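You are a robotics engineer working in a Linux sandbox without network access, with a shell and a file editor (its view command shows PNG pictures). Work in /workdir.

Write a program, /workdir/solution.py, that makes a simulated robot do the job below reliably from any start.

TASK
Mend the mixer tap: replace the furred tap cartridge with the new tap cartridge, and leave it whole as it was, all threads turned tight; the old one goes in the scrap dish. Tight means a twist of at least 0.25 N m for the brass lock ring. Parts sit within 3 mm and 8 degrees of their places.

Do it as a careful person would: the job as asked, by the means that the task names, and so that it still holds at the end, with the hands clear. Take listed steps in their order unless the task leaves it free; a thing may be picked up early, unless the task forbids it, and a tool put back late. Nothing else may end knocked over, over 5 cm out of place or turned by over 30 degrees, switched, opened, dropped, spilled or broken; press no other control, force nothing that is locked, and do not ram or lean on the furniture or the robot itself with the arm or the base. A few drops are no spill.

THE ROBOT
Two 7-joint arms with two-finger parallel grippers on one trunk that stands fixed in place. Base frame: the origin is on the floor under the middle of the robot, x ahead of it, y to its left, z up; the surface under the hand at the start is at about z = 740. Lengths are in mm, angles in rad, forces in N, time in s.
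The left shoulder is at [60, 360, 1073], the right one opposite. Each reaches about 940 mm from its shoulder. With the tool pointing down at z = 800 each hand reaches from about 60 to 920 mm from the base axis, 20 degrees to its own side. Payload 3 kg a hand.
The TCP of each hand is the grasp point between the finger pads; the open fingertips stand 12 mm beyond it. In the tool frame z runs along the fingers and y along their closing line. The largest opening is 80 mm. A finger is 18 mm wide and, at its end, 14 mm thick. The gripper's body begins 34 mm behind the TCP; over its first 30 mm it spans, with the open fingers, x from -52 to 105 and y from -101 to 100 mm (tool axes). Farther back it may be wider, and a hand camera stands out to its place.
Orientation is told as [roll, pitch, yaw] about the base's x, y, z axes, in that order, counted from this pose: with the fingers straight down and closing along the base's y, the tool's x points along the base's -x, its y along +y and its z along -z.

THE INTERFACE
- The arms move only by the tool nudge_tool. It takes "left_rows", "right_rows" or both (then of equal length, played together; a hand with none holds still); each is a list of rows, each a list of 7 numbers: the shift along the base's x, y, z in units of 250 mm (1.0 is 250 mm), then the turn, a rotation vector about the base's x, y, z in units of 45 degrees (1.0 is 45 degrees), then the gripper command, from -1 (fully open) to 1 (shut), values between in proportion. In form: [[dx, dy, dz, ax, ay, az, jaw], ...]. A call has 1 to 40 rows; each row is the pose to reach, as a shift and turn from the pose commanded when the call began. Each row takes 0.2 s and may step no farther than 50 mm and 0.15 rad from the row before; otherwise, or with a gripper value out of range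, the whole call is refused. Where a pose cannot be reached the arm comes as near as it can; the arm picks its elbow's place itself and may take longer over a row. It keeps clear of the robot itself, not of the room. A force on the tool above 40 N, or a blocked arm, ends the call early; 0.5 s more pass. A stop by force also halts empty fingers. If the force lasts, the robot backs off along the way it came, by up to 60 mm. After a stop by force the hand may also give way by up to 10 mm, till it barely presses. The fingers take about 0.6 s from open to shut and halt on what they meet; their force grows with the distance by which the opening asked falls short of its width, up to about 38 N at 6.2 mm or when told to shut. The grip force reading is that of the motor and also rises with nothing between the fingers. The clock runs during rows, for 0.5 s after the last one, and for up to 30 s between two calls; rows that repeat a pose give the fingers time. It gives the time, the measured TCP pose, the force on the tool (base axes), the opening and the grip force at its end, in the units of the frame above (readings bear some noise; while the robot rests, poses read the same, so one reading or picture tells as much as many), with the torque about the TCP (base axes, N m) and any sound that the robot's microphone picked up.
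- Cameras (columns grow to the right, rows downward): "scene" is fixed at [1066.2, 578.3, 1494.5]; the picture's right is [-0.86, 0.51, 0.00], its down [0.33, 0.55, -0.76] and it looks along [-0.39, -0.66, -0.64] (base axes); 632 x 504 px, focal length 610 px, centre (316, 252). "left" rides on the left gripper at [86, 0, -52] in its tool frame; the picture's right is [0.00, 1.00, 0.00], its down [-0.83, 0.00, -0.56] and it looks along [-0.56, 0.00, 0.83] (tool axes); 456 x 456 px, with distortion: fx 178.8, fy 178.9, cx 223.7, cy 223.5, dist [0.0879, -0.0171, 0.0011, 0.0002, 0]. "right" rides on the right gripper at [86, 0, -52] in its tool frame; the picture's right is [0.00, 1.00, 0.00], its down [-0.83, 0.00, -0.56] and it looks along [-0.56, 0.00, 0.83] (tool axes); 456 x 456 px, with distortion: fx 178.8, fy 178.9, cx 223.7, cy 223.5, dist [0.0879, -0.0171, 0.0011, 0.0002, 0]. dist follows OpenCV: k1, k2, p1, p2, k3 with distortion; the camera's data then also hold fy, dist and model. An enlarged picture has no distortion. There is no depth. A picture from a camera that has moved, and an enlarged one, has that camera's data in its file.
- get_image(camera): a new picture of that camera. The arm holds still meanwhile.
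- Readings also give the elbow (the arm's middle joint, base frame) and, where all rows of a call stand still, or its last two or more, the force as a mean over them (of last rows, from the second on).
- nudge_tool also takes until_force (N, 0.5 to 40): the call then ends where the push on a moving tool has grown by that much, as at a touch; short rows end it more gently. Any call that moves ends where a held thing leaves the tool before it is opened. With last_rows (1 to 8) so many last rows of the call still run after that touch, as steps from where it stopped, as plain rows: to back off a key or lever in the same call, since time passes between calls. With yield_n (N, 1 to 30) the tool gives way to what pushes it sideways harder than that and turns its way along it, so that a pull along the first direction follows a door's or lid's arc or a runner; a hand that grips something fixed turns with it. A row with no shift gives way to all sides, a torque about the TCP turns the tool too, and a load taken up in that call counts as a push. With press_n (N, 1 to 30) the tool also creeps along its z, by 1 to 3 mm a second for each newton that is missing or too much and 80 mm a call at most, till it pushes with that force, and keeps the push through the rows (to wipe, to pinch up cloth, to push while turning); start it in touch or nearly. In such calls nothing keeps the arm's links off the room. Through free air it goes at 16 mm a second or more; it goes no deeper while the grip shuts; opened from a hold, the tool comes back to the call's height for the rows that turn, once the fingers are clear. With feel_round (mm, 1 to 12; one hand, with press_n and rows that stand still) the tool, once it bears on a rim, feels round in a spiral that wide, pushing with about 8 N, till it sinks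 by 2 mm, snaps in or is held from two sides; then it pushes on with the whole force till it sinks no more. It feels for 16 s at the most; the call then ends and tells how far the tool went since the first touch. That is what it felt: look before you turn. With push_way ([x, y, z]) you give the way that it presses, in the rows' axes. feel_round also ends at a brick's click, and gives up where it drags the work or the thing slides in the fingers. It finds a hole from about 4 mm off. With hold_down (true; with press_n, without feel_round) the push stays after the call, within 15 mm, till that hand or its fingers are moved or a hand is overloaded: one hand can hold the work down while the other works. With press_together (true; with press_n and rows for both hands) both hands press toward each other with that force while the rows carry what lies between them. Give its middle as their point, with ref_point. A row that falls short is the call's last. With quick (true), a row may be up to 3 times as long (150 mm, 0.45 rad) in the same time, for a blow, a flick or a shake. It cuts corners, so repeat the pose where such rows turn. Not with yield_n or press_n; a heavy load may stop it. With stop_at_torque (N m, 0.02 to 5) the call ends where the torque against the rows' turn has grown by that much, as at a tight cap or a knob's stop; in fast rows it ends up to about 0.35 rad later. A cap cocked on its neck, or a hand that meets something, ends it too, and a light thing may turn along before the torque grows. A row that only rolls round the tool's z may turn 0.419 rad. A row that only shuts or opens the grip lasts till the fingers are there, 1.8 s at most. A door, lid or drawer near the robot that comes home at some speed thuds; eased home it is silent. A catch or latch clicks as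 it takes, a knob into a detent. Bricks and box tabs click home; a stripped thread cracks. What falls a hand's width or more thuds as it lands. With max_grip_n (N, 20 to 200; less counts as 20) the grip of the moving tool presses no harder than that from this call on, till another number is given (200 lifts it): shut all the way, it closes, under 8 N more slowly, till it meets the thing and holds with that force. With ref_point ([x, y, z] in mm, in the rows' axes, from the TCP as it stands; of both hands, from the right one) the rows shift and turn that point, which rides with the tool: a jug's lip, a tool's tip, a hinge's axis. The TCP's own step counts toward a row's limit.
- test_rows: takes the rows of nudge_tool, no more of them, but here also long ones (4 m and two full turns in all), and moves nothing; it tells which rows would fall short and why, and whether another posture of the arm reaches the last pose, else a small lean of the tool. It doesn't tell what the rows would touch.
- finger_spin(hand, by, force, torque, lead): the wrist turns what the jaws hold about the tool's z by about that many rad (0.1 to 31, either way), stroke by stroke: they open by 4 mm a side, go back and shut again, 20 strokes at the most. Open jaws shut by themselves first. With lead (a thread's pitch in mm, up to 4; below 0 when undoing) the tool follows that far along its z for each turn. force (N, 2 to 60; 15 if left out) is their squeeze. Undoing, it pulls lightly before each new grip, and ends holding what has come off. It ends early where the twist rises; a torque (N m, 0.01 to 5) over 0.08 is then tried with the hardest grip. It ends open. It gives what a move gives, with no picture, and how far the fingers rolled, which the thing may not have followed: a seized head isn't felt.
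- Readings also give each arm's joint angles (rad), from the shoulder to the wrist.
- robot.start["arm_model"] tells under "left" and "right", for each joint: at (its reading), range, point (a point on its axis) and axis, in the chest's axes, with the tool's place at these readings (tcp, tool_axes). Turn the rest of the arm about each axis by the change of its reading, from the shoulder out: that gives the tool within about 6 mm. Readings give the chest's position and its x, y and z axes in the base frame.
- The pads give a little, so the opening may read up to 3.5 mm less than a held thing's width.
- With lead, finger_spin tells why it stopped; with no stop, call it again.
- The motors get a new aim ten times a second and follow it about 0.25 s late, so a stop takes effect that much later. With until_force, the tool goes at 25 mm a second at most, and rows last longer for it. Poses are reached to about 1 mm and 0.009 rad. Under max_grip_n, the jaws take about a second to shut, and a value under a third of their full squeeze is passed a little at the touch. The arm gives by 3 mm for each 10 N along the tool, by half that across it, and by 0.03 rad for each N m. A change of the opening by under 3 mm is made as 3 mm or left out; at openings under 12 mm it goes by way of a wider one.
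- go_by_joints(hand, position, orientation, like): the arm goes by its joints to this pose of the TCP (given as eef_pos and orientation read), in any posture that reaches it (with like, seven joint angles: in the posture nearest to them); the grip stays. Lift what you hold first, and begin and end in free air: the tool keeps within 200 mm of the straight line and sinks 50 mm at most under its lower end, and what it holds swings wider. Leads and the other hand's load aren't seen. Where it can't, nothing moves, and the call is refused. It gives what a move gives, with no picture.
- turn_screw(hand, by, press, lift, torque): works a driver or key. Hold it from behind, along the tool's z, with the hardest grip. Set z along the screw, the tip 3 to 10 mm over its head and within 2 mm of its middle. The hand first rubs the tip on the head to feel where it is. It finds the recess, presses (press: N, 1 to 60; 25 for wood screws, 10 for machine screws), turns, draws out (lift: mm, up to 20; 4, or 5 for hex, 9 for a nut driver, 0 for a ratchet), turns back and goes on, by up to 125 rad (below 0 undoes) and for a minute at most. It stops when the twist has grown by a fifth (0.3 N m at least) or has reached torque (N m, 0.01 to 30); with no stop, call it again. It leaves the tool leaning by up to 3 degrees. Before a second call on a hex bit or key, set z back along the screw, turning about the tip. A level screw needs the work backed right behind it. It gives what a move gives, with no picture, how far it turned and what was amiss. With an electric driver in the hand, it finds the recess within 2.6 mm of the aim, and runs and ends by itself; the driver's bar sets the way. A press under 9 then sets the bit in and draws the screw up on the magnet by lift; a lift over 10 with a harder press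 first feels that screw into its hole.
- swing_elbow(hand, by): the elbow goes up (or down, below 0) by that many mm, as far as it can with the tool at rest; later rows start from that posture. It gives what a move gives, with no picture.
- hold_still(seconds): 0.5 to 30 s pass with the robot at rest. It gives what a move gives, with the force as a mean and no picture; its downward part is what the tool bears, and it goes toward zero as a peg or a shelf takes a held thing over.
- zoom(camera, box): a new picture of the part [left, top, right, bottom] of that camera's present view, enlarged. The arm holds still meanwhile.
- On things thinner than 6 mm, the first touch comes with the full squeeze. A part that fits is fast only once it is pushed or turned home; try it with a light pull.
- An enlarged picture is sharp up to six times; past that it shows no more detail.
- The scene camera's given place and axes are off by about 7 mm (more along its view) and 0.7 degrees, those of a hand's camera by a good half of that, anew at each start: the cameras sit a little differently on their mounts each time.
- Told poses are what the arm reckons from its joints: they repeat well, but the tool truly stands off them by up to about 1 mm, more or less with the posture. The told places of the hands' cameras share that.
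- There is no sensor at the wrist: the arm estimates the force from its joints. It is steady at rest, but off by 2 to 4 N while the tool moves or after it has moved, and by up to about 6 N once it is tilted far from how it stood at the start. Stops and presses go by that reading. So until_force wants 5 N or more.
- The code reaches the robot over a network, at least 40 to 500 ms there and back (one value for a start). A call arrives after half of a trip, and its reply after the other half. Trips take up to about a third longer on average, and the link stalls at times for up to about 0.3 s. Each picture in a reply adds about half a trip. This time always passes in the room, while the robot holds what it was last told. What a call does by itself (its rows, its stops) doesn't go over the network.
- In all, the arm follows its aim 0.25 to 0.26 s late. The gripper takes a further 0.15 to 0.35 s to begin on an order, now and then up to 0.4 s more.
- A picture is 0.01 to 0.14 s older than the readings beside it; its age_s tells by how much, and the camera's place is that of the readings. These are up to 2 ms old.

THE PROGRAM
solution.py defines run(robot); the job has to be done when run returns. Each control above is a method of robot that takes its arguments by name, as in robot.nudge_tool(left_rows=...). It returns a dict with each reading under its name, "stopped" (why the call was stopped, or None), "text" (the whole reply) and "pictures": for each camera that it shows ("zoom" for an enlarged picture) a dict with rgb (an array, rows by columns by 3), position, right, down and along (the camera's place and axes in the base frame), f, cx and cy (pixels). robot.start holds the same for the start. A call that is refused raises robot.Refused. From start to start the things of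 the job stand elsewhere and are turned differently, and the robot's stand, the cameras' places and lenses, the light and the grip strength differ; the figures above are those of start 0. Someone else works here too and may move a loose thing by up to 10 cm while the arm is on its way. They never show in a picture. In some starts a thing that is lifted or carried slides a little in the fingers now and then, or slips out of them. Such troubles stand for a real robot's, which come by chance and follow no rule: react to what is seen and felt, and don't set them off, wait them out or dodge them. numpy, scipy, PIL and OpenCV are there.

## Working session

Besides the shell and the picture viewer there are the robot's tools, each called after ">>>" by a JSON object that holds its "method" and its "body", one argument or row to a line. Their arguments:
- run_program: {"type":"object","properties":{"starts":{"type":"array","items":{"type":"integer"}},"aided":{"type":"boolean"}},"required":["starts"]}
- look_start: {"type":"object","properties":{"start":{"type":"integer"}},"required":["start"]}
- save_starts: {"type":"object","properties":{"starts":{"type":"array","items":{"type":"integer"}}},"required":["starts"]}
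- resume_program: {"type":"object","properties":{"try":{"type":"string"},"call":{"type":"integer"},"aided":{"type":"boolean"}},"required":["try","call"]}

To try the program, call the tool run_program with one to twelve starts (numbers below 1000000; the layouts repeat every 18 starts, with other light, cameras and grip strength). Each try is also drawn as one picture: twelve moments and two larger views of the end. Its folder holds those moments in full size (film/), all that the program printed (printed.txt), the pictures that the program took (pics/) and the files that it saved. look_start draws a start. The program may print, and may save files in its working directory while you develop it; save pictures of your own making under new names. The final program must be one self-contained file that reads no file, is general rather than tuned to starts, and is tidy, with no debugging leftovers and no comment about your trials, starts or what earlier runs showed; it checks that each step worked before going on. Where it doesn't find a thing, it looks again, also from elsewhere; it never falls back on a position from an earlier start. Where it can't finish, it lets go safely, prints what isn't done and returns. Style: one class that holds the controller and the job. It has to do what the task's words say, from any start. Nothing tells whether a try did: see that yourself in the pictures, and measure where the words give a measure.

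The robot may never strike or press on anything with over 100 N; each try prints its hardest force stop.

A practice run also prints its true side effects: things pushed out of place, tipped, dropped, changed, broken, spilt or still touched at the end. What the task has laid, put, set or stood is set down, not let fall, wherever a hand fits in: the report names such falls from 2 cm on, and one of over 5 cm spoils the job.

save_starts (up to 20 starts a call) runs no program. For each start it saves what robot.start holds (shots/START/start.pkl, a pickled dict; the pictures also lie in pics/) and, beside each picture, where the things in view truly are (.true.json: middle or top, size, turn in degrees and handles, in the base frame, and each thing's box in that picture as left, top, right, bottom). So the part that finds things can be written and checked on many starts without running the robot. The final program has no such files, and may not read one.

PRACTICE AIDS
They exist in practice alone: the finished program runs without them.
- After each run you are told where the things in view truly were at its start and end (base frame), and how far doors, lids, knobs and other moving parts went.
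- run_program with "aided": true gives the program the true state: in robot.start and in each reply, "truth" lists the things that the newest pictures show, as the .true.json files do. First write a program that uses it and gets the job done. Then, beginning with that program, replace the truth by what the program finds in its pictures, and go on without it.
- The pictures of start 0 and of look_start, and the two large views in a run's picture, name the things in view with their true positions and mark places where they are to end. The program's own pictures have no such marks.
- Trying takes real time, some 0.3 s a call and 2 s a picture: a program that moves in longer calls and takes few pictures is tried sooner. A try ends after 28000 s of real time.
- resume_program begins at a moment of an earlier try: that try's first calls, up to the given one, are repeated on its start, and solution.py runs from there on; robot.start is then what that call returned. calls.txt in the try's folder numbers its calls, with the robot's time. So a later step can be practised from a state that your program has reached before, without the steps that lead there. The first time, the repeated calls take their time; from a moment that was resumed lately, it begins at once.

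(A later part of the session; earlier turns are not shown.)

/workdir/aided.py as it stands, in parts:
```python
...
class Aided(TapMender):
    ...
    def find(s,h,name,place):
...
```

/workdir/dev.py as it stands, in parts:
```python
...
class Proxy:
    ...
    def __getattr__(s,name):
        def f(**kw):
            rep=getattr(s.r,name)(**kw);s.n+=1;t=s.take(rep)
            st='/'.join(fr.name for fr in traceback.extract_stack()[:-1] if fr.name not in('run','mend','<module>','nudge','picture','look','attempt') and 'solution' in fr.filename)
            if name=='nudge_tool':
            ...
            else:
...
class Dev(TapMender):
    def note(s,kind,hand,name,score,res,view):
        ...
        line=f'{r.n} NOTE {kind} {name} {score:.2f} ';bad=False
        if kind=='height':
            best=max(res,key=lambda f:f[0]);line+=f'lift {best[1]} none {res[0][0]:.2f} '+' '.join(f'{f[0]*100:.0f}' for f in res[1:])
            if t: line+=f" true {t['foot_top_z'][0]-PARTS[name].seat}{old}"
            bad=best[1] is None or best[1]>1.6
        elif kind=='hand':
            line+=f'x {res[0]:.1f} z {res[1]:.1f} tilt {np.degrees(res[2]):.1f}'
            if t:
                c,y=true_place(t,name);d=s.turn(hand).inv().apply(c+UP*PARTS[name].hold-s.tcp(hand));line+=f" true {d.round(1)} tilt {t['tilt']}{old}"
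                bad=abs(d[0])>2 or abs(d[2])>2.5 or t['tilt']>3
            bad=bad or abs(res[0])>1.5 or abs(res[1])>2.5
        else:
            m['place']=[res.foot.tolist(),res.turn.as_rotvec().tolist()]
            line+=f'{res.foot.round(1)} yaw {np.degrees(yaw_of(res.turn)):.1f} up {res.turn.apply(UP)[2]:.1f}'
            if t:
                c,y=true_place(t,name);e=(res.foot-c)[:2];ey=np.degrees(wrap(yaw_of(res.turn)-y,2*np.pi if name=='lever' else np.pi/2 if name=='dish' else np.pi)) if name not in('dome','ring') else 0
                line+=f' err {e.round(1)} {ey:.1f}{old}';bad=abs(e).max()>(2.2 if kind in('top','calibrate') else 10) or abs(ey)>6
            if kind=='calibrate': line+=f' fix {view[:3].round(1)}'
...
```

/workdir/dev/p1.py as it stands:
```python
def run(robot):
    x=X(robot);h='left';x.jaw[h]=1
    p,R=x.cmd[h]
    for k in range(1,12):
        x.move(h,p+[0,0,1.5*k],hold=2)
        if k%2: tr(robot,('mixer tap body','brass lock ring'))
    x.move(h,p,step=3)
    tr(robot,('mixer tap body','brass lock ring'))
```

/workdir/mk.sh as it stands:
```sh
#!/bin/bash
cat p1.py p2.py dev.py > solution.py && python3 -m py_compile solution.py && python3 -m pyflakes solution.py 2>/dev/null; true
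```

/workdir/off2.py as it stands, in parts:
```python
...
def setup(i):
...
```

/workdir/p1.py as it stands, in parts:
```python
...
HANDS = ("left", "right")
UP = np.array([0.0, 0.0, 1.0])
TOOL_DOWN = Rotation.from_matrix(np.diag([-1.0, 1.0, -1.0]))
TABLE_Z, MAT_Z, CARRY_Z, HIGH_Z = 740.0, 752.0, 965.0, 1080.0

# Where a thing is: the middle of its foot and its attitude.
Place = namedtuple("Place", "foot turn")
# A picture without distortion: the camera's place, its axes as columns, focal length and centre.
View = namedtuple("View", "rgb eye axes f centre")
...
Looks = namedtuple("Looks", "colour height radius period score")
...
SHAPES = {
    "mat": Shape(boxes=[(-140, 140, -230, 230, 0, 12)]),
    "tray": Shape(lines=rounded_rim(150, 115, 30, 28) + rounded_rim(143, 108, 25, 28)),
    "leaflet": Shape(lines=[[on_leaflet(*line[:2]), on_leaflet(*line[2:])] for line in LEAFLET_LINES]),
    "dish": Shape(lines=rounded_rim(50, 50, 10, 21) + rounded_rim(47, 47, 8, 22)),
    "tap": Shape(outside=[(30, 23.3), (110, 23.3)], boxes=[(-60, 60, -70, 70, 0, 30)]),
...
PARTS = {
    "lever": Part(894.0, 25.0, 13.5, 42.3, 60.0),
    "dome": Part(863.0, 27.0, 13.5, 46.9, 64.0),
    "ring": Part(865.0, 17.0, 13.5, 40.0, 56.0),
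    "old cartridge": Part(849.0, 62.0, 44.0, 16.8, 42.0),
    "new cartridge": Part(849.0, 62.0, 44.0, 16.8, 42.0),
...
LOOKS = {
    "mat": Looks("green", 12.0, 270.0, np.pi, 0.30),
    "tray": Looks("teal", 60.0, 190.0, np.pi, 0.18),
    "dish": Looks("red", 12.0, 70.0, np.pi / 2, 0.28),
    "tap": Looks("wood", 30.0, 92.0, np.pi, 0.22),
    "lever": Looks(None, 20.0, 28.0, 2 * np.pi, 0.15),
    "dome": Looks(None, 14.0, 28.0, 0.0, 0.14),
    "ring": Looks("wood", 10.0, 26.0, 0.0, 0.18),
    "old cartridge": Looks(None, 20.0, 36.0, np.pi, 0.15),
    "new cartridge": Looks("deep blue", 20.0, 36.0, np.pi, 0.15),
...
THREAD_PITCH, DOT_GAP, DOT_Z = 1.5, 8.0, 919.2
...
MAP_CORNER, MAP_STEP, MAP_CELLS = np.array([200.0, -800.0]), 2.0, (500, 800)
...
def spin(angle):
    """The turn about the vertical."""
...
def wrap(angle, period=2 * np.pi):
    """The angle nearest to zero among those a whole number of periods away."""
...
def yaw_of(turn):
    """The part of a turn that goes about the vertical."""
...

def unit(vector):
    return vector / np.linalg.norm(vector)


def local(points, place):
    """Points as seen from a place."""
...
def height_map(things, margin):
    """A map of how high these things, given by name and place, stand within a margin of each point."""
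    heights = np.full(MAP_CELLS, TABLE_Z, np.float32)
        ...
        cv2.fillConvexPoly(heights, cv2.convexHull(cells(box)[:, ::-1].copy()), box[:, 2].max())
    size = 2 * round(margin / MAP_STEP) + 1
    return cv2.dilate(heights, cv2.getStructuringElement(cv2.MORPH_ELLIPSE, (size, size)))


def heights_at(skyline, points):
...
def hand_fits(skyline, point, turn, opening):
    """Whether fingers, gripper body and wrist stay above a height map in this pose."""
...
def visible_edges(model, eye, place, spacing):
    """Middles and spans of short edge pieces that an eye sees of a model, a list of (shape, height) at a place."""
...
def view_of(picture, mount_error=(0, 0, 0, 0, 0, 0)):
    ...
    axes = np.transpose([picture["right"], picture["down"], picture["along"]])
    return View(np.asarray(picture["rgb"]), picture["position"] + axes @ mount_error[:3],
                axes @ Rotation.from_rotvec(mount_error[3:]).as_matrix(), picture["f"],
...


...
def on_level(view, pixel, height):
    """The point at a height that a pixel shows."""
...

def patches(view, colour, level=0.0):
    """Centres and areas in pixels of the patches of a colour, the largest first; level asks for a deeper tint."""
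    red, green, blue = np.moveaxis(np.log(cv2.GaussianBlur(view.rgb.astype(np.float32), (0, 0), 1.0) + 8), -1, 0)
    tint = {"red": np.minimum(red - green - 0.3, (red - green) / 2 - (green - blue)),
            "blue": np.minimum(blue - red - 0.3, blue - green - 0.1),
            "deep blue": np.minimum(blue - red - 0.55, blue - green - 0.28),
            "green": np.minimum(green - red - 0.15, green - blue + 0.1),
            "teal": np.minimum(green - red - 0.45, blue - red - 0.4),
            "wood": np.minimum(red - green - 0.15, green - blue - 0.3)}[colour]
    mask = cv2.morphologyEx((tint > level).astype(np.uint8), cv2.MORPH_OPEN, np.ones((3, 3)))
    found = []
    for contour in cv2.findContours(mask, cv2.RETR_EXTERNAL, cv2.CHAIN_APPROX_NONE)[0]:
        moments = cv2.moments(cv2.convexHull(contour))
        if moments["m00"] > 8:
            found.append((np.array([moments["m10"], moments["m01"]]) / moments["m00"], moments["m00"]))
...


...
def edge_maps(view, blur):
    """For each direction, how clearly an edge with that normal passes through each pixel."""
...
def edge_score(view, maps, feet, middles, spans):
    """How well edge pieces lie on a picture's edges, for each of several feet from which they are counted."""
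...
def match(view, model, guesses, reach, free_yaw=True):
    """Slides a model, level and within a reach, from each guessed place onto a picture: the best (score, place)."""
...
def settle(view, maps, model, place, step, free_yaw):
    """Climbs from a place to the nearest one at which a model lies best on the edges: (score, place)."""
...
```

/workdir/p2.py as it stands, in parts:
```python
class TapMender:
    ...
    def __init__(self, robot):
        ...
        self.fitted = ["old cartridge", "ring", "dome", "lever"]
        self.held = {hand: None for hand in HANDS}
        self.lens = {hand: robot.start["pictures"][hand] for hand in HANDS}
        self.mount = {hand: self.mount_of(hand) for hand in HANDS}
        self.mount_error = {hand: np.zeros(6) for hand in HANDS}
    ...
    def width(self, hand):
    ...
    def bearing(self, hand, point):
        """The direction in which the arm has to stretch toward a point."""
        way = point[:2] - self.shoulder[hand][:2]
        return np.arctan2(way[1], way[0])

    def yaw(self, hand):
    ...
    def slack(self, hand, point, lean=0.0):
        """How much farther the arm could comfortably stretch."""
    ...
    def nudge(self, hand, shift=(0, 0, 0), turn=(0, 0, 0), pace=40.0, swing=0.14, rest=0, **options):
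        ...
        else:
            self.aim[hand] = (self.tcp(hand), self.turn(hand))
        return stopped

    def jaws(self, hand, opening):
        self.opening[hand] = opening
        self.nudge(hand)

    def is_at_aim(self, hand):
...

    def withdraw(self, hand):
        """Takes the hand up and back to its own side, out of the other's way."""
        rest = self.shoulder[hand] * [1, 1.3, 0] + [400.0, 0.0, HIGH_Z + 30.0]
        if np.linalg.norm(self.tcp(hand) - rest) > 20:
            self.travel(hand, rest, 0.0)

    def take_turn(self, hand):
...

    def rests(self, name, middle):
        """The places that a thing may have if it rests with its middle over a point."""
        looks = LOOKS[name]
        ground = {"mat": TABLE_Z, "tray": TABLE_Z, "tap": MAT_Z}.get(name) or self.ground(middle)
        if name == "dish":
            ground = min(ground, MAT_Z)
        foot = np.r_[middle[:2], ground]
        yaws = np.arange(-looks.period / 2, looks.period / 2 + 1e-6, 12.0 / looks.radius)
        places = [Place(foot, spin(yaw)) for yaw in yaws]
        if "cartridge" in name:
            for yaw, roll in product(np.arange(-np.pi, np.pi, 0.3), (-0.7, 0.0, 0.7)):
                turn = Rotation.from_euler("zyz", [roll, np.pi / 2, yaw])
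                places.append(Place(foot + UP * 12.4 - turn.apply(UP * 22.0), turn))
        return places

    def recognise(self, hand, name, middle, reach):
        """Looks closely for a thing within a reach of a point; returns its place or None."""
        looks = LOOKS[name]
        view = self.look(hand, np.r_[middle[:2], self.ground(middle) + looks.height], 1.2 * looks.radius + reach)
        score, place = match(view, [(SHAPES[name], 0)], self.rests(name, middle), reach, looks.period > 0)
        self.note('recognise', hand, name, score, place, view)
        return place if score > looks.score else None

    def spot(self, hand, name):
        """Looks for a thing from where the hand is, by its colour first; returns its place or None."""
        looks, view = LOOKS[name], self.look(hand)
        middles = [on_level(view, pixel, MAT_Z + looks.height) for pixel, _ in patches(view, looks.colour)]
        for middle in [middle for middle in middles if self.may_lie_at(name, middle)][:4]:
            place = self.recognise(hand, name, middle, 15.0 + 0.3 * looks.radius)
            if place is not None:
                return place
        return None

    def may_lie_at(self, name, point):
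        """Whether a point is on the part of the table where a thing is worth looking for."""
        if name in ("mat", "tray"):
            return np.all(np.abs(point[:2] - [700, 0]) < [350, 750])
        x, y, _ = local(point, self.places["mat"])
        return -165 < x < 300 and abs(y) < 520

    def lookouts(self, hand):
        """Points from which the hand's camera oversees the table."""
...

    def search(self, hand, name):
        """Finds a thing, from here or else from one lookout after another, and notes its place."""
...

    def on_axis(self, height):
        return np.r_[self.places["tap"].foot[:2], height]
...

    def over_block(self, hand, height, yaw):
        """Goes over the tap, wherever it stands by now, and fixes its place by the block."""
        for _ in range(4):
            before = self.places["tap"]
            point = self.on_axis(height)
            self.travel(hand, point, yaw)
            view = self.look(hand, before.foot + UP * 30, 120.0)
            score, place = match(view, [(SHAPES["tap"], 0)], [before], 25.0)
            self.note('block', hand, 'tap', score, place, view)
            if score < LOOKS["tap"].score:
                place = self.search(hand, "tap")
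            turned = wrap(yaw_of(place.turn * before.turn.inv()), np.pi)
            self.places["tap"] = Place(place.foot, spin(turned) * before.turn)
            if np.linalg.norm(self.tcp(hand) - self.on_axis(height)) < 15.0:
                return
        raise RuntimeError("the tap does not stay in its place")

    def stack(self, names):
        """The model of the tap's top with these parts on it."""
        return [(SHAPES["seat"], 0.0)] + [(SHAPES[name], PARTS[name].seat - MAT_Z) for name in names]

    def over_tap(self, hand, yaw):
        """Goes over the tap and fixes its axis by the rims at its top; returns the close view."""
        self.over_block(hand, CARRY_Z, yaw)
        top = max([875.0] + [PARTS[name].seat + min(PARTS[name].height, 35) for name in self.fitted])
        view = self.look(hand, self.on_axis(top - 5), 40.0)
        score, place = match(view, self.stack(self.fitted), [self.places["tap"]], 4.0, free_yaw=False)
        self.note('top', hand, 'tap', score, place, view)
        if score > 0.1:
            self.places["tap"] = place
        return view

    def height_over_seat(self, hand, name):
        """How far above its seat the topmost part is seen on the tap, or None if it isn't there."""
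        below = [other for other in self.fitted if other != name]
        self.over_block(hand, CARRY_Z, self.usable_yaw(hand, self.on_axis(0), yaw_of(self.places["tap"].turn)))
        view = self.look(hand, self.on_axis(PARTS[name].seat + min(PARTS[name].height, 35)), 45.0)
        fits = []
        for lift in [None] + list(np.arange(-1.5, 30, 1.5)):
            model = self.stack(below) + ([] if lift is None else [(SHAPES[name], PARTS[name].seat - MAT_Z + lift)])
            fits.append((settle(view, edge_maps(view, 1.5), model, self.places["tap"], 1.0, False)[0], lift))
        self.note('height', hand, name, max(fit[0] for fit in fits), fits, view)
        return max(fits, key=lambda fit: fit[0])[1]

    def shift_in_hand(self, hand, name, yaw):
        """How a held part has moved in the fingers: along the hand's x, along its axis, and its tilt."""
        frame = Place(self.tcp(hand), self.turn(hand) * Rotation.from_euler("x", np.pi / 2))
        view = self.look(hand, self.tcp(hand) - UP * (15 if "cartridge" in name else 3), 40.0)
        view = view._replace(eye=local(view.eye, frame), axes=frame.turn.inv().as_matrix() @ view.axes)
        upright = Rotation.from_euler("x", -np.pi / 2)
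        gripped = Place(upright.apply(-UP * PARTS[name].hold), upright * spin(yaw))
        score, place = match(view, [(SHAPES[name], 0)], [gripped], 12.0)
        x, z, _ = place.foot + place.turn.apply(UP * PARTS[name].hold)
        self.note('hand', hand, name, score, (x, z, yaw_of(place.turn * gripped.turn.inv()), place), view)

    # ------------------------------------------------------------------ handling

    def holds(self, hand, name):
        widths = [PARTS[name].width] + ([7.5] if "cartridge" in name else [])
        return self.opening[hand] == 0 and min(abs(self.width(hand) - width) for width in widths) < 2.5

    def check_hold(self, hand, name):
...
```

```bash
cd /workdir && cp p2.py p2_v1.py && cp p1.py p1_v1.py && python3 - <<'E'
s=open('p1.py').read()
s=s.replace('''TABLE_Z, MAT_Z, CARRY_Z, HIGH_Z = 740.0, 752.0, 965.0, 1080.0
''','''TABLE_Z, MAT_Z, CARRY_Z, HIGH_Z = 740.0, 752.0, 965.0, 1080.0
MEETING_POINT = np.array([520.0, 0.0, 1180.0])
ATTEMPTS = 6
''')
s=s.replace('''"lever": Looks(None,''','''"lever": Looks("any",''').replace('''"dome": Looks(None,''','''"dome": Looks("any",''').replace('''"old cartridge": Looks(None,''','''"old cartridge": Looks("any",''').replace('''"ring": Looks("wood",''','''"ring": Looks("any",''')
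s=s.replace('''    "mat": Looks("green", 12.0, 270.0, np.pi, 0.30),
''','''    "mat": Looks("green", 12.0, 270.0, np.pi, 0.30),
''')
s=s.replace('''def unit(vector):
''','''def heading(vector):
    return np.arctan2(vector[1], vector[0])


def is_upright(place):
    return place.turn.apply(UP)[2] > 0.7


def unit(vector):
''')
old=s[s.index('def patches('):s.index('    mask = cv2.morphologyEx')]
new='''def patches(view, colour, level=0.0):
    """Centres and areas in pixels of the patches of a colour, the largest first; level asks for a deeper tint."""
    image = np.log(cv2.GaussianBlur(view.rgb.astype(np.float32), (0, 0), 1.0) + 8)
    red, green, blue = np.moveaxis(image, -1, 0)
    tint = {"red": np.minimum(red - green - 0.3, (red - green) / 2 - (green - blue)),
            "blue": np.minimum(blue - red - 0.3, blue - green - 0.1),
            "deep blue": np.minimum(blue - red - 0.55, blue - green - 0.28),
            "green": np.minimum(green - red - 0.15, green - blue + 0.1),
            "teal": np.minimum(green - red - 0.45, blue - red - 0.4),
            "wood": np.minimum(red - green - 0.15, green - blue - 0.3),
            "any": np.abs(image - np.log(cv2.medianBlur(view.rgb, 51) + 8.0)).max(axis=2) - 0.3}[colour]
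    if colour == "any":
        tint = cv2.morphologyEx(tint, cv2.MORPH_CLOSE, np.ones((5, 5)))
'''
s=s.replace(old,new)
s=s.replace("return View(np.asarray(picture[\"rgb\"]), ","return View(np.ascontiguousarray(picture[\"rgb\"], np.uint8), ")
open('p1.py','w').write(s)

s=open('p2.py').read()
def sub(a,b,new):
    global s
    i=s.index(a);j=s.index(b,i) if b else len(s)
    s=s[:i]+new+s[j:]
s=s.replace('''        way = point[:2] - self.shoulder[hand][:2]
        return np.arctan2(way[1], way[0])
''','''        return heading(point - self.shoulder[hand])
''')
s=s.replace('''        self.held = {hand: None for hand in HANDS}
''','''        self.held = {hand: None for hand in HANDS}
        self.main = None
''')
s=s.replace('''            self.aim[hand] = (self.tcp(hand), self.turn(hand))
        return stopped
''','''            self.aim[hand] = (self.tcp(hand), self.turn(hand))
        name = self.held[hand]
        if name and ("left the tool" in self.now["text"] or self.width(hand) < 3.0):
            self.held[hand] = None
            raise RuntimeError(f"the {name} slipped out of the fingers")
        return stopped
''')
sub('    def rests(','    def lookouts(','''    def rests(self, name, middle):
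        """The places that a thing may have if it rests with its middle over a point."""
        looks = LOOKS[name]
        ground = {"mat": TABLE_Z, "tray": TABLE_Z, "tap": MAT_Z}.get(name) or self.ground(middle)
        foot = np.r_[middle[:2], min(ground, MAT_Z) if name == "dish" else ground]
        yaws = np.arange(-looks.period / 2, looks.period / 2 + 1e-6, 10.0 / looks.radius)
        places = [Place(foot, spin(yaw)) for yaw in yaws]
        if name in ("lever", "dome", "ring"):
            over = Rotation.from_euler("xy", [np.pi, -0.08 * (name == "lever")])
            places += [Place(foot + UP * (PARTS[name].height + 0.7), spin(yaw) * over) for yaw in yaws]
        if name in PARTS and name != "lever":
            for yaw, roll in product(np.arange(-np.pi, np.pi, 0.3), (-0.7, 0.0, 0.7) if looks.period else (0.0,)):
                turn = Rotation.from_euler("zyz", [roll, np.pi / 2, yaw])
                centre = foot + UP * SHAPES[name].outside[0][1]
                places.append(Place(centre - turn.apply(UP * 0.4 * PARTS[name].height), turn))
        return places

    def recognise(self, hand, name, middle, reach):
        """Looks closely for a thing within a reach of a point; returns its place or None."""
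        looks, model = LOOKS[name], [(SHAPES[name], 0)]
        view = self.look(hand, np.r_[middle[:2], self.ground(middle) + looks.height], 1.2 * looks.radius + reach)
        score, place = match(view, model, self.rests(name, middle), reach, name in PARTS or looks.period > 0)
        if name in PARTS and looks.period:
            turned = [Place(place.foot, spin(yaw) * place.turn) for yaw in np.arange(-0.24, 0.25, 0.04)]
            score, place = max((score, place), match(view, model, turned, 1.5), key=lambda fit: fit[0])
        self.note('recognise', hand, name, score, place, view)
        return place if score > looks.score else None

    def spot(self, hand, name):
        """Looks for a thing from where the hand is, by its colour first; returns its place or None."""
        looks, view = LOOKS[name], self.look(hand)
        middles = [on_level(view, pixel, MAT_Z + looks.height) for pixel, _ in patches(view, looks.colour)]
        middles = [middle for middle in middles if self.may_lie_at(name, middle)][:4]
        if looks.colour == "any":
            middles = [middle for middle in middles if np.linalg.norm(middle - view.eye) < 480]
        for middle in middles:
            place = self.recognise(hand, name, middle, 15.0 + 0.3 * looks.radius)
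            if place is not None:
                return place
        return None

    def may_lie_at(self, name, point):
        """Whether a point is on the part of the table where a thing is worth looking for."""
        if name in ("mat", "tray"):
            return np.all(np.abs(point[:2] - [700, 0]) < [350, 750])
        x, y, _ = local(point, self.places["mat"])
        taken = LOOKS[name].colour == "any" and heights_at(self.skyline(name, 0.0), point) > MAT_Z
        return -165 < x < 300 and abs(y) < 520 and not taken

''')
sub('    def search(','    def on_axis(','''    def find(self, hand, name):
        """Looks for a thing, from here and then from one lookout after another; notes and returns its place."""
        self.places.pop(name, None)
        for lookout in [None] + self.lookouts(hand):
            if lookout is not None:
                self.travel(hand, lookout, 0.0)
            place = self.spot(hand, name)
            if place is not None:
                self.places[name] = place
                return place
        return None

    def search(self, hand, name):
        """As find, for a thing that has to be there."""
        place = self.find(hand, name)
        if place is None:
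            raise RuntimeError(f"the {name} is nowhere to be seen")
        return place

    def confirm(self, hand, name, reach=12.0):
        """Looks whether a thing is still in its place, and searches for it if not; returns where it is."""
        place = self.places.get(name)
        if place is not None:
            place = self.recognise(hand, name, place.foot + place.turn.apply(UP * LOOKS[name].height), reach)
        self.places[name] = place = place or self.search(hand, name)
        return place

    def find_leaflet(self, hand):
        """Fits the leaflet, which stands behind the mat, by its printed frames."""
        mat = self.places["mat"].foot
        guesses = [Place(mat + [-165, y, 0], spin(yaw))
                   for y, yaw in product(range(-150, 151, 30), np.arange(-0.15, 0.16, 0.05))]
        for x in (-160, -110, -60):
            self.travel(hand, mat * [1, 1, 0] + [x, 0, HIGH_Z + 20], 0.0)
            view = self.look(hand)
            score, place = match(view, [(SHAPES["leaflet"], 0)], guesses, 20.0)
            self.note('leaflet', hand, 'leaflet', score, place, view)
            if score > 0.07:
                self.places["leaflet"] = place
                return
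        raise RuntimeError("the leaflet cannot be made out")

''')
sub('    def over_block(','    def stack(','''    def over_block(self, hand, height, yaw):
        """Goes over the tap, wherever it stands by now, and fixes its place by the block."""
        for _ in range(4):
            before = self.places["tap"]
            self.travel(hand, self.on_axis(height), yaw)
            view = self.look(hand, before.foot + UP * 30, 120.0)
            score, place = match(view, [(SHAPES["tap"], 0)], [before], 25.0)
            self.note('block', hand, 'tap', score, place, view)
            if score < LOOKS["tap"].score:
                place = self.find(hand, "tap") or before
            turned = wrap(yaw_of(place.turn * before.turn.inv()), np.pi)
            self.places["tap"] = Place(place.foot, spin(turned) * before.turn)
            if np.linalg.norm(self.tcp(hand) - self.on_axis(height)) < 15.0:
                return
        raise RuntimeError("the tap cannot be made out")

    def tap_yaw(self, hand, offset=0.0, period=2 * np.pi):
        """The yaw with which the hand lines up with the tap."""
        yaw = self.usable_yaw(hand, self.on_axis(0), yaw_of(self.places["tap"].turn) + offset, period)
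        if yaw is None:
            raise RuntimeError(f"the {hand} wrist cannot line up with the tap")
        return yaw

''')
sub('    def over_tap(',None,'''    def over_tap(self, hand, yaw):
        """Goes over the tap and fixes its axis by the rims at its top."""
        self.over_block(hand, CARRY_Z, yaw)
        top = max([875.0] + [PARTS[name].seat + min(PARTS[name].height, 35) for name in self.fitted])
        view = self.look(hand, self.on_axis(top - 5), 40.0)
        score, place = match(view, self.stack(self.fitted), [self.places["tap"]], 4.0, free_yaw=False)
        self.note('top', hand, 'tap', score, place, view)
        if score > 0.18:
            self.places["tap"] = place

    def topmost(self, hand):
        """How the topmost part is seen from over the tap: how far above its seat, and how far turned."""
        name, tap = self.fitted[-1], self.places["tap"]
        part = PARTS[name]
        view = self.look(hand, self.on_axis(part.seat + min(part.height, 35)), 45.0)
        maps, fits = edge_maps(view, 1.5), []
        for lift in np.arange(-1.5, 22, 1.5):
            model = self.stack(self.fitted[:-1]) + [(SHAPES[name], part.seat - MAT_Z + lift)]
            fits.append((settle(view, maps, model, tap, 1.0, False)[0], lift))
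        lift = max(fits)[1]
        turned = 0.0
        if name == "lever":
            foot = self.on_axis(part.seat + lift)
            guesses = [Place(foot, spin(yaw) * tap.turn) for yaw in np.arange(-0.4, 0.41, 0.04)]
            turned = yaw_of(match(view, [(SHAPES[name], 0)], guesses, 1.5)[1].turn * tap.turn.inv())
        self.note('height', hand, name, max(fits)[0], (fits, turned), view)
        return lift, turned

    def slide_in_hand(self, hand, name, yaw):
        """How far a part, gripped upright with a yaw, has since slid out of the fingers and tilted between them."""
        tcp, turn, hold = self.tcp(hand), self.turn(hand), PARTS[name].hold
        view = self.look(hand, tcp - UP * (15 if "cartridge" in name else 3), 40.0)
        maps, fits = edge_maps(view, 2.0), []
        across = np.arange(-1.5, 1.6, 0.5)
        shifts = np.array(list(product(across, across, np.arange(-14, 4, 0.5))))
        for tilt in np.arange(-0.6, 0.61, 0.05):
            attitude = turn * Rotation.from_euler("y", tilt) * spin(yaw)
            place = Place(tcp - attitude.apply(UP * hold), attitude)
            edges = visible_edges([(SHAPES[name], 0)], view.eye, place, 1.5)
            scores = edge_score(view, maps, place.foot + turn.apply(shifts), *edges) * (1 - 0.4 * abs(tilt))
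            fits.append((scores.max(), -shifts[scores.argmax()][2], tilt))
        self.note('hand', hand, name, max(fits)[0], max(fits)[1:], view)
        return max(fits)[1:]

    # ------------------------------------------------------------------ handling

    def has_width(self, hand, widths):
        return min(abs(self.width(hand) - width) for width in widths) < 2.5

    def grip(self, hand, name, widths=None):
        """Shuts the fingers and checks by their opening that they have the part."""
        self.jaws(hand, 0.0)
        if not self.has_width(hand, widths or [PARTS[name].width]):
            raise RuntimeError(f"the fingers missed the {name}")

    def let_go(self, hand):
        self.held[hand] = None
        self.jaws(hand, min(max(self.width(hand) + 16.0, 40.0), 80.0))

    def close_in(self, hand, name, point, turn, widths=None):
        """Brings the open fingers down round a part and grips it."""
        self.move(hand, point + UP * 22, turn)
        if self.lower(hand, point[2]) and self.tcp(hand)[2] > point[2] + 3:
            raise RuntimeError(f"the fingers met something at the {name}")
        self.grip(hand, name, widths)
        self.held[hand] = name

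    def set_down(self, hand, name, place, yaw):
        point = place.foot + UP * PARTS[name].hold
        self.travel(hand, point + UP * 35, yaw)
        if not self.lower(hand, point[2] - 6, point[2]):
            self.lower(hand, place.foot[2] + 10.0)
        self.places[name] = Place(np.r_[self.tcp(hand)[:2], place.foot[2]], place.turn)
        self.let_go(hand)
        self.rise(hand, 60)

    def park(self, hand):
        """Stands the held part on a free place, after a look at the things that might be in the way."""
        name = self.held[hand]
        self.travel(hand, self.on_axis(CARRY_Z), 0.0)
        for other in ("dish", "new cartridge"):
            if other in self.places:
                self.confirm(hand, other)
        place = self.free_place(hand, name)
        self.set_down(hand, name, place, self.usable_yaw(hand, place.foot, yaw_of(place.turn)))

    def grips(self, hand, name, place):
        """Where to grip a part that rests at a place, with which yaws (the best first), and its widths there."""
        part, axis = PARTS[name], place.turn.apply(UP)
        own = heading(place.turn.apply([1, 0, 0])) if LOOKS[name].period else 0.0
        spread = [0.0, 0.25, -0.25, 0.5, -0.5] + ([] if name == "lever" else [0.8, -0.8, 1.2, -1.2, np.pi / 2])
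        if abs(axis[2]) > 0.7:
            own += np.pi / 2 * (name == "lever" and axis[2] < 0)
            yaws = [wrap(own + offset, np.pi) + half for offset in spread for half in (0, np.pi)]
            return place.foot + UP * (part.hold if axis[2] > 0 else 1.0), yaws, [part.width]
        if "cartridge" in name:
            return place.foot + axis * 17 + UP * 1.5, [heading(axis), heading(-axis)], [24.0, 28.0]
        yaw = heading(axis) + np.pi / 2 * np.sign(self.shoulder[hand][1])
        return place.foot + axis * part.height / 2 + UP * 10, [yaw], [part.height - 2, part.height + 1]

    def best_grip(self, hand, name, place):
        """The point and the yaw at which the hand fits round a part that rests at a place, and the part's widths."""
        point, yaws, widths = self.grips(hand, name, place)
        for margin in (8.0, 3.0):
            skyline = self.skyline(name, margin)
            for yaw in yaws:
                yaw = self.usable_yaw(hand, point, yaw)
                if yaw is not None and hand_fits(skyline, point, spin(yaw), PARTS[name].opening):
                    return point, yaw, widths
        raise RuntimeError(f"there is no room for the hand at the {name}")

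    def hand_for(self, name):
        """The hand that best reaches both a part on the table and the tap."""
        point = self.places[name].foot + UP * PARTS[name].hold

        def ease(hand):
            crowding = max(50.0 - self.forearm_clearance(hand, point), 0.0)
            return 3 * min(self.slack(hand, point), 0.0) - 10 * crowding + min(self.slack(hand, self.on_axis(932.0)), 0)

        return max(HANDS, key=lambda hand: (ease(hand), self.slack(hand, point)))

    def pick_up(self, hand, name):
        """Lifts a part off the table, however it rests; returns its place in the frame of the hand."""
        self.opening[hand] = PARTS[name].opening
        for _ in range(5):
            point, yaw, _ = self.best_grip(hand, name, self.places[name])
            self.travel(hand, point + UP * 58, yaw)
            place = self.confirm(hand, name)
            point, yaw, widths = self.best_grip(hand, name, place)
            if np.linalg.norm(point + UP * 58 - self.tcp(hand)) < 8.0 and abs(yaw - self.yaw(hand)) < 0.3:
                self.close_in(hand, name, point, self.lean(hand, point + UP * 22) * spin(yaw), widths)
                del self.places[name]
                frame = Place(self.tcp(hand), self.turn(hand))
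                self.rise(hand, 40, pace=15.0)
                return Place(local(place.foot, frame), frame.turn.inv() * place.turn)
        raise RuntimeError(f"the {name} does not stay in its place")

    def hand_over(self, giver, name, grip):
        """Shows the top of a part that was not upright to the other hand, which takes it upright; returns that hand."""
        part, taker = PARTS[name], HANDS[giver == "left"]
        side, axis = np.sign(self.shoulder[taker][1]), grip.turn.apply(UP)
        way = np.array([0.0, side, 0.0])
        shown = Rotation.from_rotvec(unit(np.cross(axis, way) + UP * 1e-6) * np.arccos(np.clip(axis @ way, -1, 1)))
        upright = spin(-side * np.pi / 2)
        level = Rotation.from_euler("x", -side * np.pi / 2) * upright
        self.travel(giver, MEETING_POINT - way * 100, yaw_of(shown))
        self.move(giver, MEETING_POINT, shown)
        point = self.tcp(giver) + self.turn(giver).apply(grip.foot + axis * part.hold)
        self.opening[taker] = part.opening
        self.travel(taker, point + way * 250, yaw_of(upright))
        self.move(taker, point + way * 70, level)
        self.nudge(taker, way * -70, pace=5.0)
        self.grip(taker, name)
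        self.held[taker] = name
        self.let_go(giver)
        self.move(taker, point + way * 100, level)
        self.move(taker, point + way * 250, upright)
        self.move(giver, MEETING_POINT - way * 200, spin(yaw_of(shown)))
        return self.take_turn(taker)

    def fetch(self, name):
        """Takes a part from the table, upright; returns the hand and the part's yaw in it."""
        for _ in range(3):
            hand = self.take_turn(self.hand_for(name))
            grip = self.pick_up(hand, name)
            if is_upright(grip):
                return hand, yaw_of(grip.turn)
            self.park(self.hand_over(hand, name, grip))
        raise RuntimeError(f"the {name} does not stay upright")

    # ------------------------------------------------------------------ taking the tap apart

    def reach_for(self, hand, yaw):
        """Grips the topmost part on the tap; returns how far above its seat that was."""
        name = self.fitted[-1]
        part = PARTS[name]
        self.opening[hand] = part.opening
        self.over_tap(hand, yaw)
        lift = self.topmost(hand)[0]
        lift *= lift > 3.5
        point = self.on_axis(part.seat + part.hold + lift)
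        try:
            self.close_in(hand, name, point, self.lean(hand, point + UP * 45) * spin(yaw))
        except RuntimeError:
            self.fitted.remove(name)
            raise
        return lift

    def lift_off(self, hand):
        """Pulls the gripped part up and off the tap."""
        name = self.fitted[-1]
        way, clear = (30.0, 885.0) if "cartridge" in name else (12.0, 917.0)
        self.nudge(hand, UP * way, pace=way / 9, rest=2)
        if self.now[hand + "_ft_force"][2] < -12:
            self.nudge(hand, UP * -way, pace=1.5, until_force=20.0)
            raise RuntimeError(f"the tap rises with the {name}")
        self.fitted.remove(name)
        self.nudge(hand, UP * max(clear + PARTS[name].hold - self.aim[hand][0][2], 0.0), pace=5.0)

    def regrip_ring(self, hand, yaw, turns_left):
        """Turns the open fingers back to a yaw and grips the ring again, so many turns from being home."""
        part = PARTS["ring"]
        self.roll(hand, yaw - self.yaw(hand))
        self.move(hand, self.on_axis(part.seat + part.hold + THREAD_PITCH * np.clip(turns_left, 0, 3)), spin(yaw))
        self.grip(hand, "ring")
        self.held[hand] = "ring"

    def unscrew_ring(self, hand):
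        """Turns the ring, stroke by stroke, till a light pull lifts it."""
        low, high = self.yaw_range(hand, self.on_axis(0))
        stroke, turned = min(high - low, 4.8), 0.0
        self.reach_for(hand, low)
        while turned < 40.0:
            self.roll(hand, 0.6, THREAD_PITCH, swing=0.1)
            self.roll(hand, stroke - 0.6, THREAD_PITCH, swing=0.3)
            turned += stroke
            if turned > 15.0:
                before = self.tcp(hand)[2]
                if not self.nudge(hand, UP * 5, pace=1.0, until_force=6.0):
                    return
                self.nudge(hand, UP * (before - self.tcp(hand)[2]))
            self.let_go(hand)
            self.regrip_ring(hand, low, turned / (2 * np.pi))
        raise RuntimeError("the lock ring does not come off")

    def locate(self, name):
        """Notes where a part has got to that has slipped away: on the table, or else back on the tap."""
        if name not in self.fitted and name not in self.places:
            if not any(self.find(self.take_turn(hand), name) for hand in sorted(HANDS, key=self.is_withdrawn)):
                self.fitted.append(name)

    def take_off(self, name):
        """Sees to it that a part is off the tap and on the table."""
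        self.locate(name)
        if name in self.fitted:
            hand = self.take_turn(self.main)
            if name == "ring":
                self.unscrew_ring(hand)
            else:
                self.reach_for(hand, self.tap_yaw(hand))
            self.lift_off(hand)
            self.park(hand)

    def in_dish(self, name):
        return name in self.places and np.abs(local(self.places[name].foot, self.places["dish"])[:2]).max() < 45

    def scrap(self, name):
        """Stands the old cartridge in the dish."""
        part = PARTS[name]
        self.locate(name)
        if name in self.fitted:
            hand = self.take_turn(max(HANDS, key=lambda hand: self.slack(hand, self.places["dish"].foot)))
            self.reach_for(hand, self.tap_yaw(hand))
            self.lift_off(hand)
        elif self.in_dish(name):
            return
        else:
            hand, _ = self.fetch(name)
        for _ in range(3):
            self.travel(hand, np.r_[self.places["dish"].foot[:2], CARRY_Z], 0.0)
            if np.linalg.norm(self.confirm(hand, "dish", 20.0).foot[:2] - self.tcp(hand)[:2]) < 25.0:
                break
        foot, skyline = self.places["dish"].foot + UP * 4, self.skyline("dish", 10.0)
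        yaws = [yaw for yaw in (0.0, 0.8, -0.8, np.pi / 2, -np.pi / 2)
                if hand_fits(skyline, foot + UP * part.hold, spin(yaw), part.opening)]
        if not yaws:
            raise RuntimeError("there is no room for the hand at the dish")
        self.set_down(hand, name, Place(foot, spin(yaws[0])), yaws[0])
        self.confirm(hand, name, 20.0)
        if not self.in_dish(name):
            raise RuntimeError(f"the {name} is not in the dish")

    # ------------------------------------------------------------------ building it up

    def seat(self, hand, height):
        """Lowers a held part to its rest; where it bears on a rim, feels for the way in."""
        self.lower(hand, height - 4, height)
        if self.tcp(hand)[2] > height + 4.0:
            self.nudge(hand, rest=2, press_n=10.0, feel_round=3.0)

    def put_on(self, name):
        """Fetches a part and sets it on the tap, the right way round; returns the hand that did so."""
        part, period = PARTS[name], LOOKS[name].period
        hand, own = self.fetch(name)
        yaw = self.tap_yaw(hand, -own if period else 0.0, period or 2 * np.pi)
        self.over_tap(hand, yaw)
        slide, tilt = self.slide_in_hand(hand, name, own)
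        if slide > 6.0 or abs(tilt) > 0.11 or not self.has_width(hand, [part.width]):
            raise RuntimeError(f"the {name} has slid in the fingers")
        hold = part.hold + slide * (slide > 2.0)
        above = 887.0 if "cartridge" in name else 917.0
        lean = self.lean(hand, self.on_axis(above + hold))
        self.move(hand, self.on_axis(above) + lean.apply(UP) * hold, lean * spin(yaw))
        rest = part.seat + hold + (3 * THREAD_PITCH if name == "ring" else 0.0)
        if "cartridge" in name:
            self.seat(hand, rest + 17)
            if self.tcp(hand)[2] > rest + 11:
                self.nudge(hand, self.on_axis(rest + 11) - self.aim[hand][0], pace=2.0, until_force=12.0)
        self.seat(hand, rest)
        for angle in (0.12, -0.24, 0.12):
            if self.tcp(hand)[2] > rest + (3.0 if "cartridge" in name else 8.0):
                self.roll(hand, angle, swing=0.02, press_n=18.0)
        if self.tcp(hand)[2] > rest + 8.0:
            raise RuntimeError(f"the {name} does not go on")
        self.let_go(hand)
        self.fitted.append(name)
        self.rise(hand, 45)
        return hand

    def press_home(self, hand, name):
        """Presses on a part's top with the fingertips, and feels whether it then stands at its proper height."""
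        part = PARTS[name]
        top = part.seat + part.height + 12.0
        self.opening[hand] = 23.0 if name == "dome" else 0.0
        for _ in range(2):
            self.go(hand, self.on_axis(top + 14), self.yaw(hand))
            self.nudge(hand, UP * -45, pace=4.0, until_force=32.0)
            height = self.tcp(hand)[2] - top
            print(name, "pressed", round(height, 1), "snap" in self.now["text"], end=" | ")
            self.rise(hand, 45)
            if abs(height) < 2.2:
                return
        raise RuntimeError(f"the {name} stands {height:.1f} mm off its seat")

    def screw_tight(self, hand):
        """Turns the ring down, stroke by stroke, till it withstands well over the twist that counts as tight."""
        low, high = self.yaw_range(hand, self.on_axis(0))
        stroke, turned = min(high - low, 4.8), 0.0
        self.opening[hand] = PARTS["ring"].opening
        self.travel(hand, self.on_axis(925.0), high)
        while turned < 40.0:
            self.regrip_ring(hand, high, 3.0 - turned / (2 * np.pi))
            start = self.yaw(hand)
            stopped = self.roll(hand, -stroke, THREAD_PITCH, swing=0.25 if turned < 12 else 0.12, stop_at_torque=0.35)
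            turned += start - self.yaw(hand)
            for _ in range(8 if stopped else 0):
                if self.now[hand + "_torque"][2] > 0.6:
                    break
                self.roll(hand, -0.08, THREAD_PITCH, rest=2)
            twist = self.now[hand + "_torque"][2]
            self.let_go(hand)
            self.nudge(hand, rest=2)
            twist -= self.now[hand + "_torque"][2]
            if stopped: print("turned", round(turned, 2), "twist", round(twist, 2), end=" | ")
            if twist > 0.36:
                self.rise(hand, 60)
                return
        raise RuntimeError("the lock ring does not get tight")

    def fit(self, name):
        """Puts a part on the tap, makes it fast and looks whether it sits right."""
        if name not in self.places:
            self.take_off(name)
        hand = self.put_on(name)
        if name == "ring":
            hand = self.take_turn(self.main)
            self.screw_tight(hand)
        elif name in ("dome", "lever"):
            self.press_home(hand, name)
        self.over_tap(hand, self.tap_yaw(hand))
        lift, turned = self.topmost(hand)
        if lift > 2.0 or abs(turned) > 0.09:
            raise RuntimeError(f"the {name} does not sit right")

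    # ------------------------------------------------------------------ the job

    def get_bearings(self):
        """Finds the things on the table and sets both hands' cameras."""
        hand = self.take_turn("right")
        self.travel(hand, self.lookouts(hand)[0], 0.0)
        for name in ("mat", "tap"):
            self.search(hand, name)
        self.calibrate(hand)
        self.find_leaflet(hand)
        for name in ("mat", "dish", "new cartridge"):
            self.search(hand, name)
        self.withdraw(hand)
        self.find(hand, "tray")
        self.calibrate(self.take_turn("left"))
        self.main = max(HANDS, key=lambda hand: min(self.slack(hand, self.on_axis(932.0)), 0.0))

    def regroup(self):
        """Frees both hands after a mishap: a loose part is set down, anything else let go."""
        for hand in sorted(HANDS, key=lambda hand: self.held[hand] is not None):
            self.is_at_aim(hand)
            loose = self.held[hand] not in self.fitted + [None]
            if not loose and self.opening[hand] == 0:
                self.let_go(hand)
            self.rise(hand, max(CARRY_Z - self.tcp(hand)[2], 0.0))
            if loose:
                self.park(self.take_turn(hand))

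    def persist(self, step, *names):
        """Does a step, starting it afresh after each mishap; returns whether it got done."""
        for attempt in range(ATTEMPTS):
            try:
                if attempt:
                    self.regroup()
                step(*names)
                return True
            except (RuntimeError, self.robot.Refused) as mishap:
                print("Mishap:", mishap, self.robot.n, end=" | ")
        return False

    def finish(self):
        self.regroup()
        for hand in sorted(HANDS, key=lambda hand: self.tcp(hand)[2]):
            self.withdraw(hand)

    def mend(self):
        steps = [("finding the things", self.get_bearings)]
        steps += [(f"taking the {name} off", self.take_off, name) for name in ("lever", "dome", "ring")]
        steps += [("scrapping the old cartridge", self.scrap, "old cartridge")]
        steps += [(f"fitting the {name}", self.fit, name) for name in ("new cartridge", "ring", "dome", "lever")]
        while steps and self.persist(*steps[0][1:]):
            del steps[0]
        self.persist(self.finish)
        print("Not done: " + ", ".join(step[0] for step in steps) if steps else "The tap is mended.")
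''')
s=s.replace('''    def withdraw(self, hand):
        """Takes the hand up and back to its own side, out of the other's way."""
        rest = self.shoulder[hand] * [1, 1.3, 0] + [400.0, 0.0, HIGH_Z + 30.0]
        if np.linalg.norm(self.tcp(hand) - rest) > 20:
            self.travel(hand, rest, 0.0)
''','''    def berth(self, hand):
        """The point, up and back on its own side, where a hand is out of the other's way."""
        return self.shoulder[hand] * [1, 1.3, 0] + [400.0, 0.0, HIGH_Z + 30.0]

    def is_withdrawn(self, hand):
        return np.linalg.norm(self.tcp(hand) - self.berth(hand)) < 20

    def withdraw(self, hand):
        if not self.is_withdrawn(hand):
            self.travel(hand, self.berth(hand), 0.0)
''')
open('p2.py','w').write(s)

s=open('dev.py').read()
sub("        if kind=='height':","        else:\n            m['place']","""        if kind=='height':
            res,tu=res;best=max(res);line+=f'lift {best[1]} turned {np.degrees(tu):.1f} '+' '.join(f'{f[0]*100:.0f}' for f in res)
            if t: line+=f" true {t['foot_top_z'][0]-PARTS[name].seat} {t['yaw']}{old}"
            bad=best[1]>1.6 or abs(tu)>0.05
        elif kind=='hand':
            line+=f'slide {res[0]:.1f} tilt {np.degrees(res[1]):.1f}'
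            if t: line+=f" true {s.tcp(hand)[2]-(t['centre'][2]-t['size'][2]/2+PARTS[name].hold):.1f} tilt {t['tilt']}{old}"
            bad=abs(res[0])>2 or abs(res[1])>0.06
""")
s=s.replace("line+=f' err {e.round(1)} {ey:.1f}{old}';bad=abs(e).max()>(2.2 if kind in('top','calibrate') else 10) or abs(ey)>6","line+=f' err {e.round(1)} {ey:.1f}{old}';bad=(abs(e).max()>(2.2 if kind in('top','calibrate') else 10) or abs(ey)>6) and (kind!='recognise' or score>LOOKS[name].score) and not t['tilt']>20")
s=s.replace("('run','mend','<module>','nudge','picture','look','attempt')","('run','mend','<module>','nudge','picture','look','persist','<genexpr>')")
open('dev.py','w').write(s)
E
./mk.sh; cat > t10.py <<'E'
from off2 import *
for i in range(18):
    m,d=setup(i);m.fitted=[];h=m.hand_for('new cartridge');p=m.places['new cartridge']
    if i==16: p=m.places['new cartridge']=Place(np.array([615.5,-164,752.4]),Rotation.from_euler('zyz',[0,np.pi/2,np.radians(-104)]))
    pt,y,w=m.best_grip(h,'new cartridge',p);print(i,h,round(m.slack(h,pt)),round(m.forearm_clearance(h,pt)),round(y,2),round(m.slack(h,m.on_axis(932.))),end=' | ')
E
python3 t10.py
```

```text
0 right 115 57 2.49 -24 | 1 right 115 61 0.7 -24 | 2 right 188 139 0.52 102 | 3 right 124 110 -0.75 65 | 4 right 148 85 1.59 19 | 5 right 151 80 0.77 33 | 6 right 78 77 -0.94 -24 | 7 left 49 51 0.82 77 | 8 right 120 160 1.73 155 | 9 right 46 88 1.36 19 | 10 right 123 108 0.91 65 | 11 right 114 109 -1.26 33 | 12 right 165 59 0.3 20 | 13 right 229 57 2.86 87 | 14 right 170 76 3.23 65 | 15 right 302 63 2.34 130 | Traceback (most recent call last):
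  File "/workdir/t10.py", line 5, in <module>
    pt,y,w=m.best_grip(h,'new cartridge',p);print(i,h,round(m.slack(h,pt)),round(m.forearm_clearance(h,pt)),round(y,2),round(m.slack(h,m.on_axis(932.))),end=' | ')
           ~~~~~~~~~~~^^^^^^^^^^^^^^^^^^^^^
  File "<string>", line 897, in best_grip
RuntimeError: there is no room for the hand at the new cartridge
```

```bash
cd /workdir && python3 - <<'E'
s=open('p1.py').read()
s=s.replace('''    size = 2 * round(margin / MAP_STEP) + 1
    return cv2.dilate(heights, cv2.getStructuringElement(cv2.MORPH_ELLIPSE, (size, size)))
''','''    size = 2 * round(abs(margin) / MAP_STEP) + 1
    spread = cv2.dilate if margin > 0 else cv2.erode
    return spread(heights, cv2.getStructuringElement(cv2.MORPH_ELLIPSE, (size, size)))
''')
s=s.replace('''"""A map of how high these things, given by name and place, stand within a margin of each point."""''','''"""A map of how high these things, given by name and place, stand when widened by a margin."""''')
open('p1.py','w').write(s)
s=open('p2.py').read()
s=s.replace("for margin in (8.0, 3.0):","for margin in (8.0, 4.0, 0.0, -6.0):")
open('p2.py','w').write(s)
E
./mk.sh; python3 t10.py | tr '|' '\n' | tail -3
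```

```text
 14 right 170 76 3.23 65 
 15 right 302 63 2.34 130 
 Traceback (most recent call last):
  File "/workdir/t10.py", line 5, in <module>
    pt,y,w=m.best_grip(h,'new cartridge',p);print(i,h,round(m.slack(h,pt)),round(m.forearm_clearance(h,pt)),round(y,2),round(m.slack(h,m.on_axis(932.))),end=' | ')
           ~~~~~~~~~~~^^^^^^^^^^^^^^^^^^^^^
  File "<string>", line 898, in best_grip
RuntimeError: there is no room for the hand at the new cartridge
```

>>> {"method": "run_program", "body": {
  "starts": [16,1],
  "aided": true
}}

```text
start 16: the program ran to its end; ended at 265 s after 163 calls; force stops 0; side effects: none; picture: runs/022_start16/film.png
truly, at the start (base frame, mm): new tap cartridge middle [608.0, -194.0, 752.0], turned 166.0 degrees; chrome dome middle [674.0, 90.0, 877.0], turned 90.0 degrees; tap lever middle [701.0, 90.0, 910.0], turned 90.0 degrees; mixer scrap top [639.0, 255.0, 756.0], turned 90.0 degrees; mixer tap leaflet middle [442.0, 52.0, 873.0], turned 87.0 degrees; scrap dish middle [639.0, 255.0, 763.0], turned 90.0 degrees; teal t-shirt middle [593.0, -378.0, 776.0], its own corners (two of the hem, then the upper outer ends) [[589.0, -299.0, 745.0], [597.0, -371.0, 745.0], [495.0, -427.0, 745.0], [670.0, -323.0, 745.0]], the middle of its top edge [570.0, -462.0, 749.0], 21% lying open; mixer tap body middle [702.0, 90.0, 813.0], turned 90.0 degrees
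truly, at the end (base frame, mm): new tap cartridge middle [608.0, -194.0, 752.0], turned 166.0 degrees; brass lock ring middle [668.0, 366.0, 748.0], turned -44.0 degrees; chrome dome middle [777.0, 269.0, 765.0], turned -179.0 degrees; tap lever middle [777.0, 184.0, 768.0], turned 0.0 degrees; furred tap cartridge middle [640.0, 255.0, 787.0], turned 91.0 degrees; mixer scrap top [639.0, 255.0, 756.0], turned 90.0 degrees; teal t-shirt middle [593.0, -378.0, 776.0], its own corners (two of the hem, then the upper outer ends) [[589.0, -299.0, 745.0], [597.0, -371.0, 745.0], [495.0, -427.0, 745.0], [670.0, -323.0, 745.0]], the middle of its top edge [570.0, -462.0, 749.0], 21% lying open; ironing tray middle [584.0, -375.0, 755.0], turned 180.0 degrees; scrap dish middle [639.0, 255.0, 763.0], turned 90.0 degrees
Mishap: there is no room for the hand at the new cartridge 148 | Mishap: there is no room for the hand at the new cartridge 150 | Mishap: there is no room for the hand at the new cartridge 152 | Mishap: there is no room for the hand at the new cartridge 154 | Mishap: there is no room for the hand at the new cartridge 156 | Mishap: there is no room for the hand at the new cartridge 158 | Not done: fitting the new cartridge, fitting the ring, fitting the dome, fitting the lever
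time 264.5 calls 163

start 1: the program ran to its end; ended at 500 s after 272 calls; force stops 0; side effects: none; picture: runs/022_start1/film.png
truly, at the start (base frame, mm): new tap cartridge middle [688.0, -104.0, 783.0], turned 159.0 degrees; chrome dome middle [774.0, 40.0, 877.0], turned 90.0 degrees; tap lever middle [801.0, 40.0, 910.0], turned 90.0 degrees; mixer scrap top [739.0, 205.0, 756.0], turned 90.0 degrees; mixer tap leaflet middle [539.0, 77.0, 873.0], turned 87.0 degrees; teal t-shirt middle [693.0, -428.0, 776.0], its own corners (two of the hem, then the upper outer ends) [[689.0, -349.0, 745.0], [697.0, -421.0, 745.0], [595.0, -477.0, 745.0], [770.0, -373.0, 745.0]], the middle of its top edge [670.0, -512.0, 749.0], 21% lying open
truly, at the end (base frame, mm): new tap cartridge middle [775.0, 39.0, 880.0], turned 91.0 degrees; chrome dome middle [774.0, 39.0, 877.0], turned 90.0 degrees; tap lever middle [801.0, 40.0, 910.0], turned 91.0 degrees; furred tap cartridge middle [738.0, 205.0, 787.0], turned 90.0 degrees; mixer scrap top [739.0, 205.0, 756.0], turned 90.0 degrees; teal t-shirt middle [693.0, -428.0, 776.0], its own corners (two of the hem, then the upper outer ends) [[689.0, -349.0, 745.0], [697.0, -421.0, 745.0], [595.0, -477.0, 745.0], [770.0, -373.0, 745.0]], the middle of its top edge [670.0, -512.0, 749.0], 21% lying open; ironing tray middle [684.0, -425.0, 755.0], turned 180.0 degrees
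turned 19.04 twist 0.6 | dome pressed 1.1 True | lever pressed 1.6 True | 267 NOTE height lever 0.21 lift 0.0 turned 3.0 18 21 20 13 11 9 7 7 6 7 7 7 7 8 9 8 true 0.0 91.0 | The tap is mended.
time 500.2 calls 272
```

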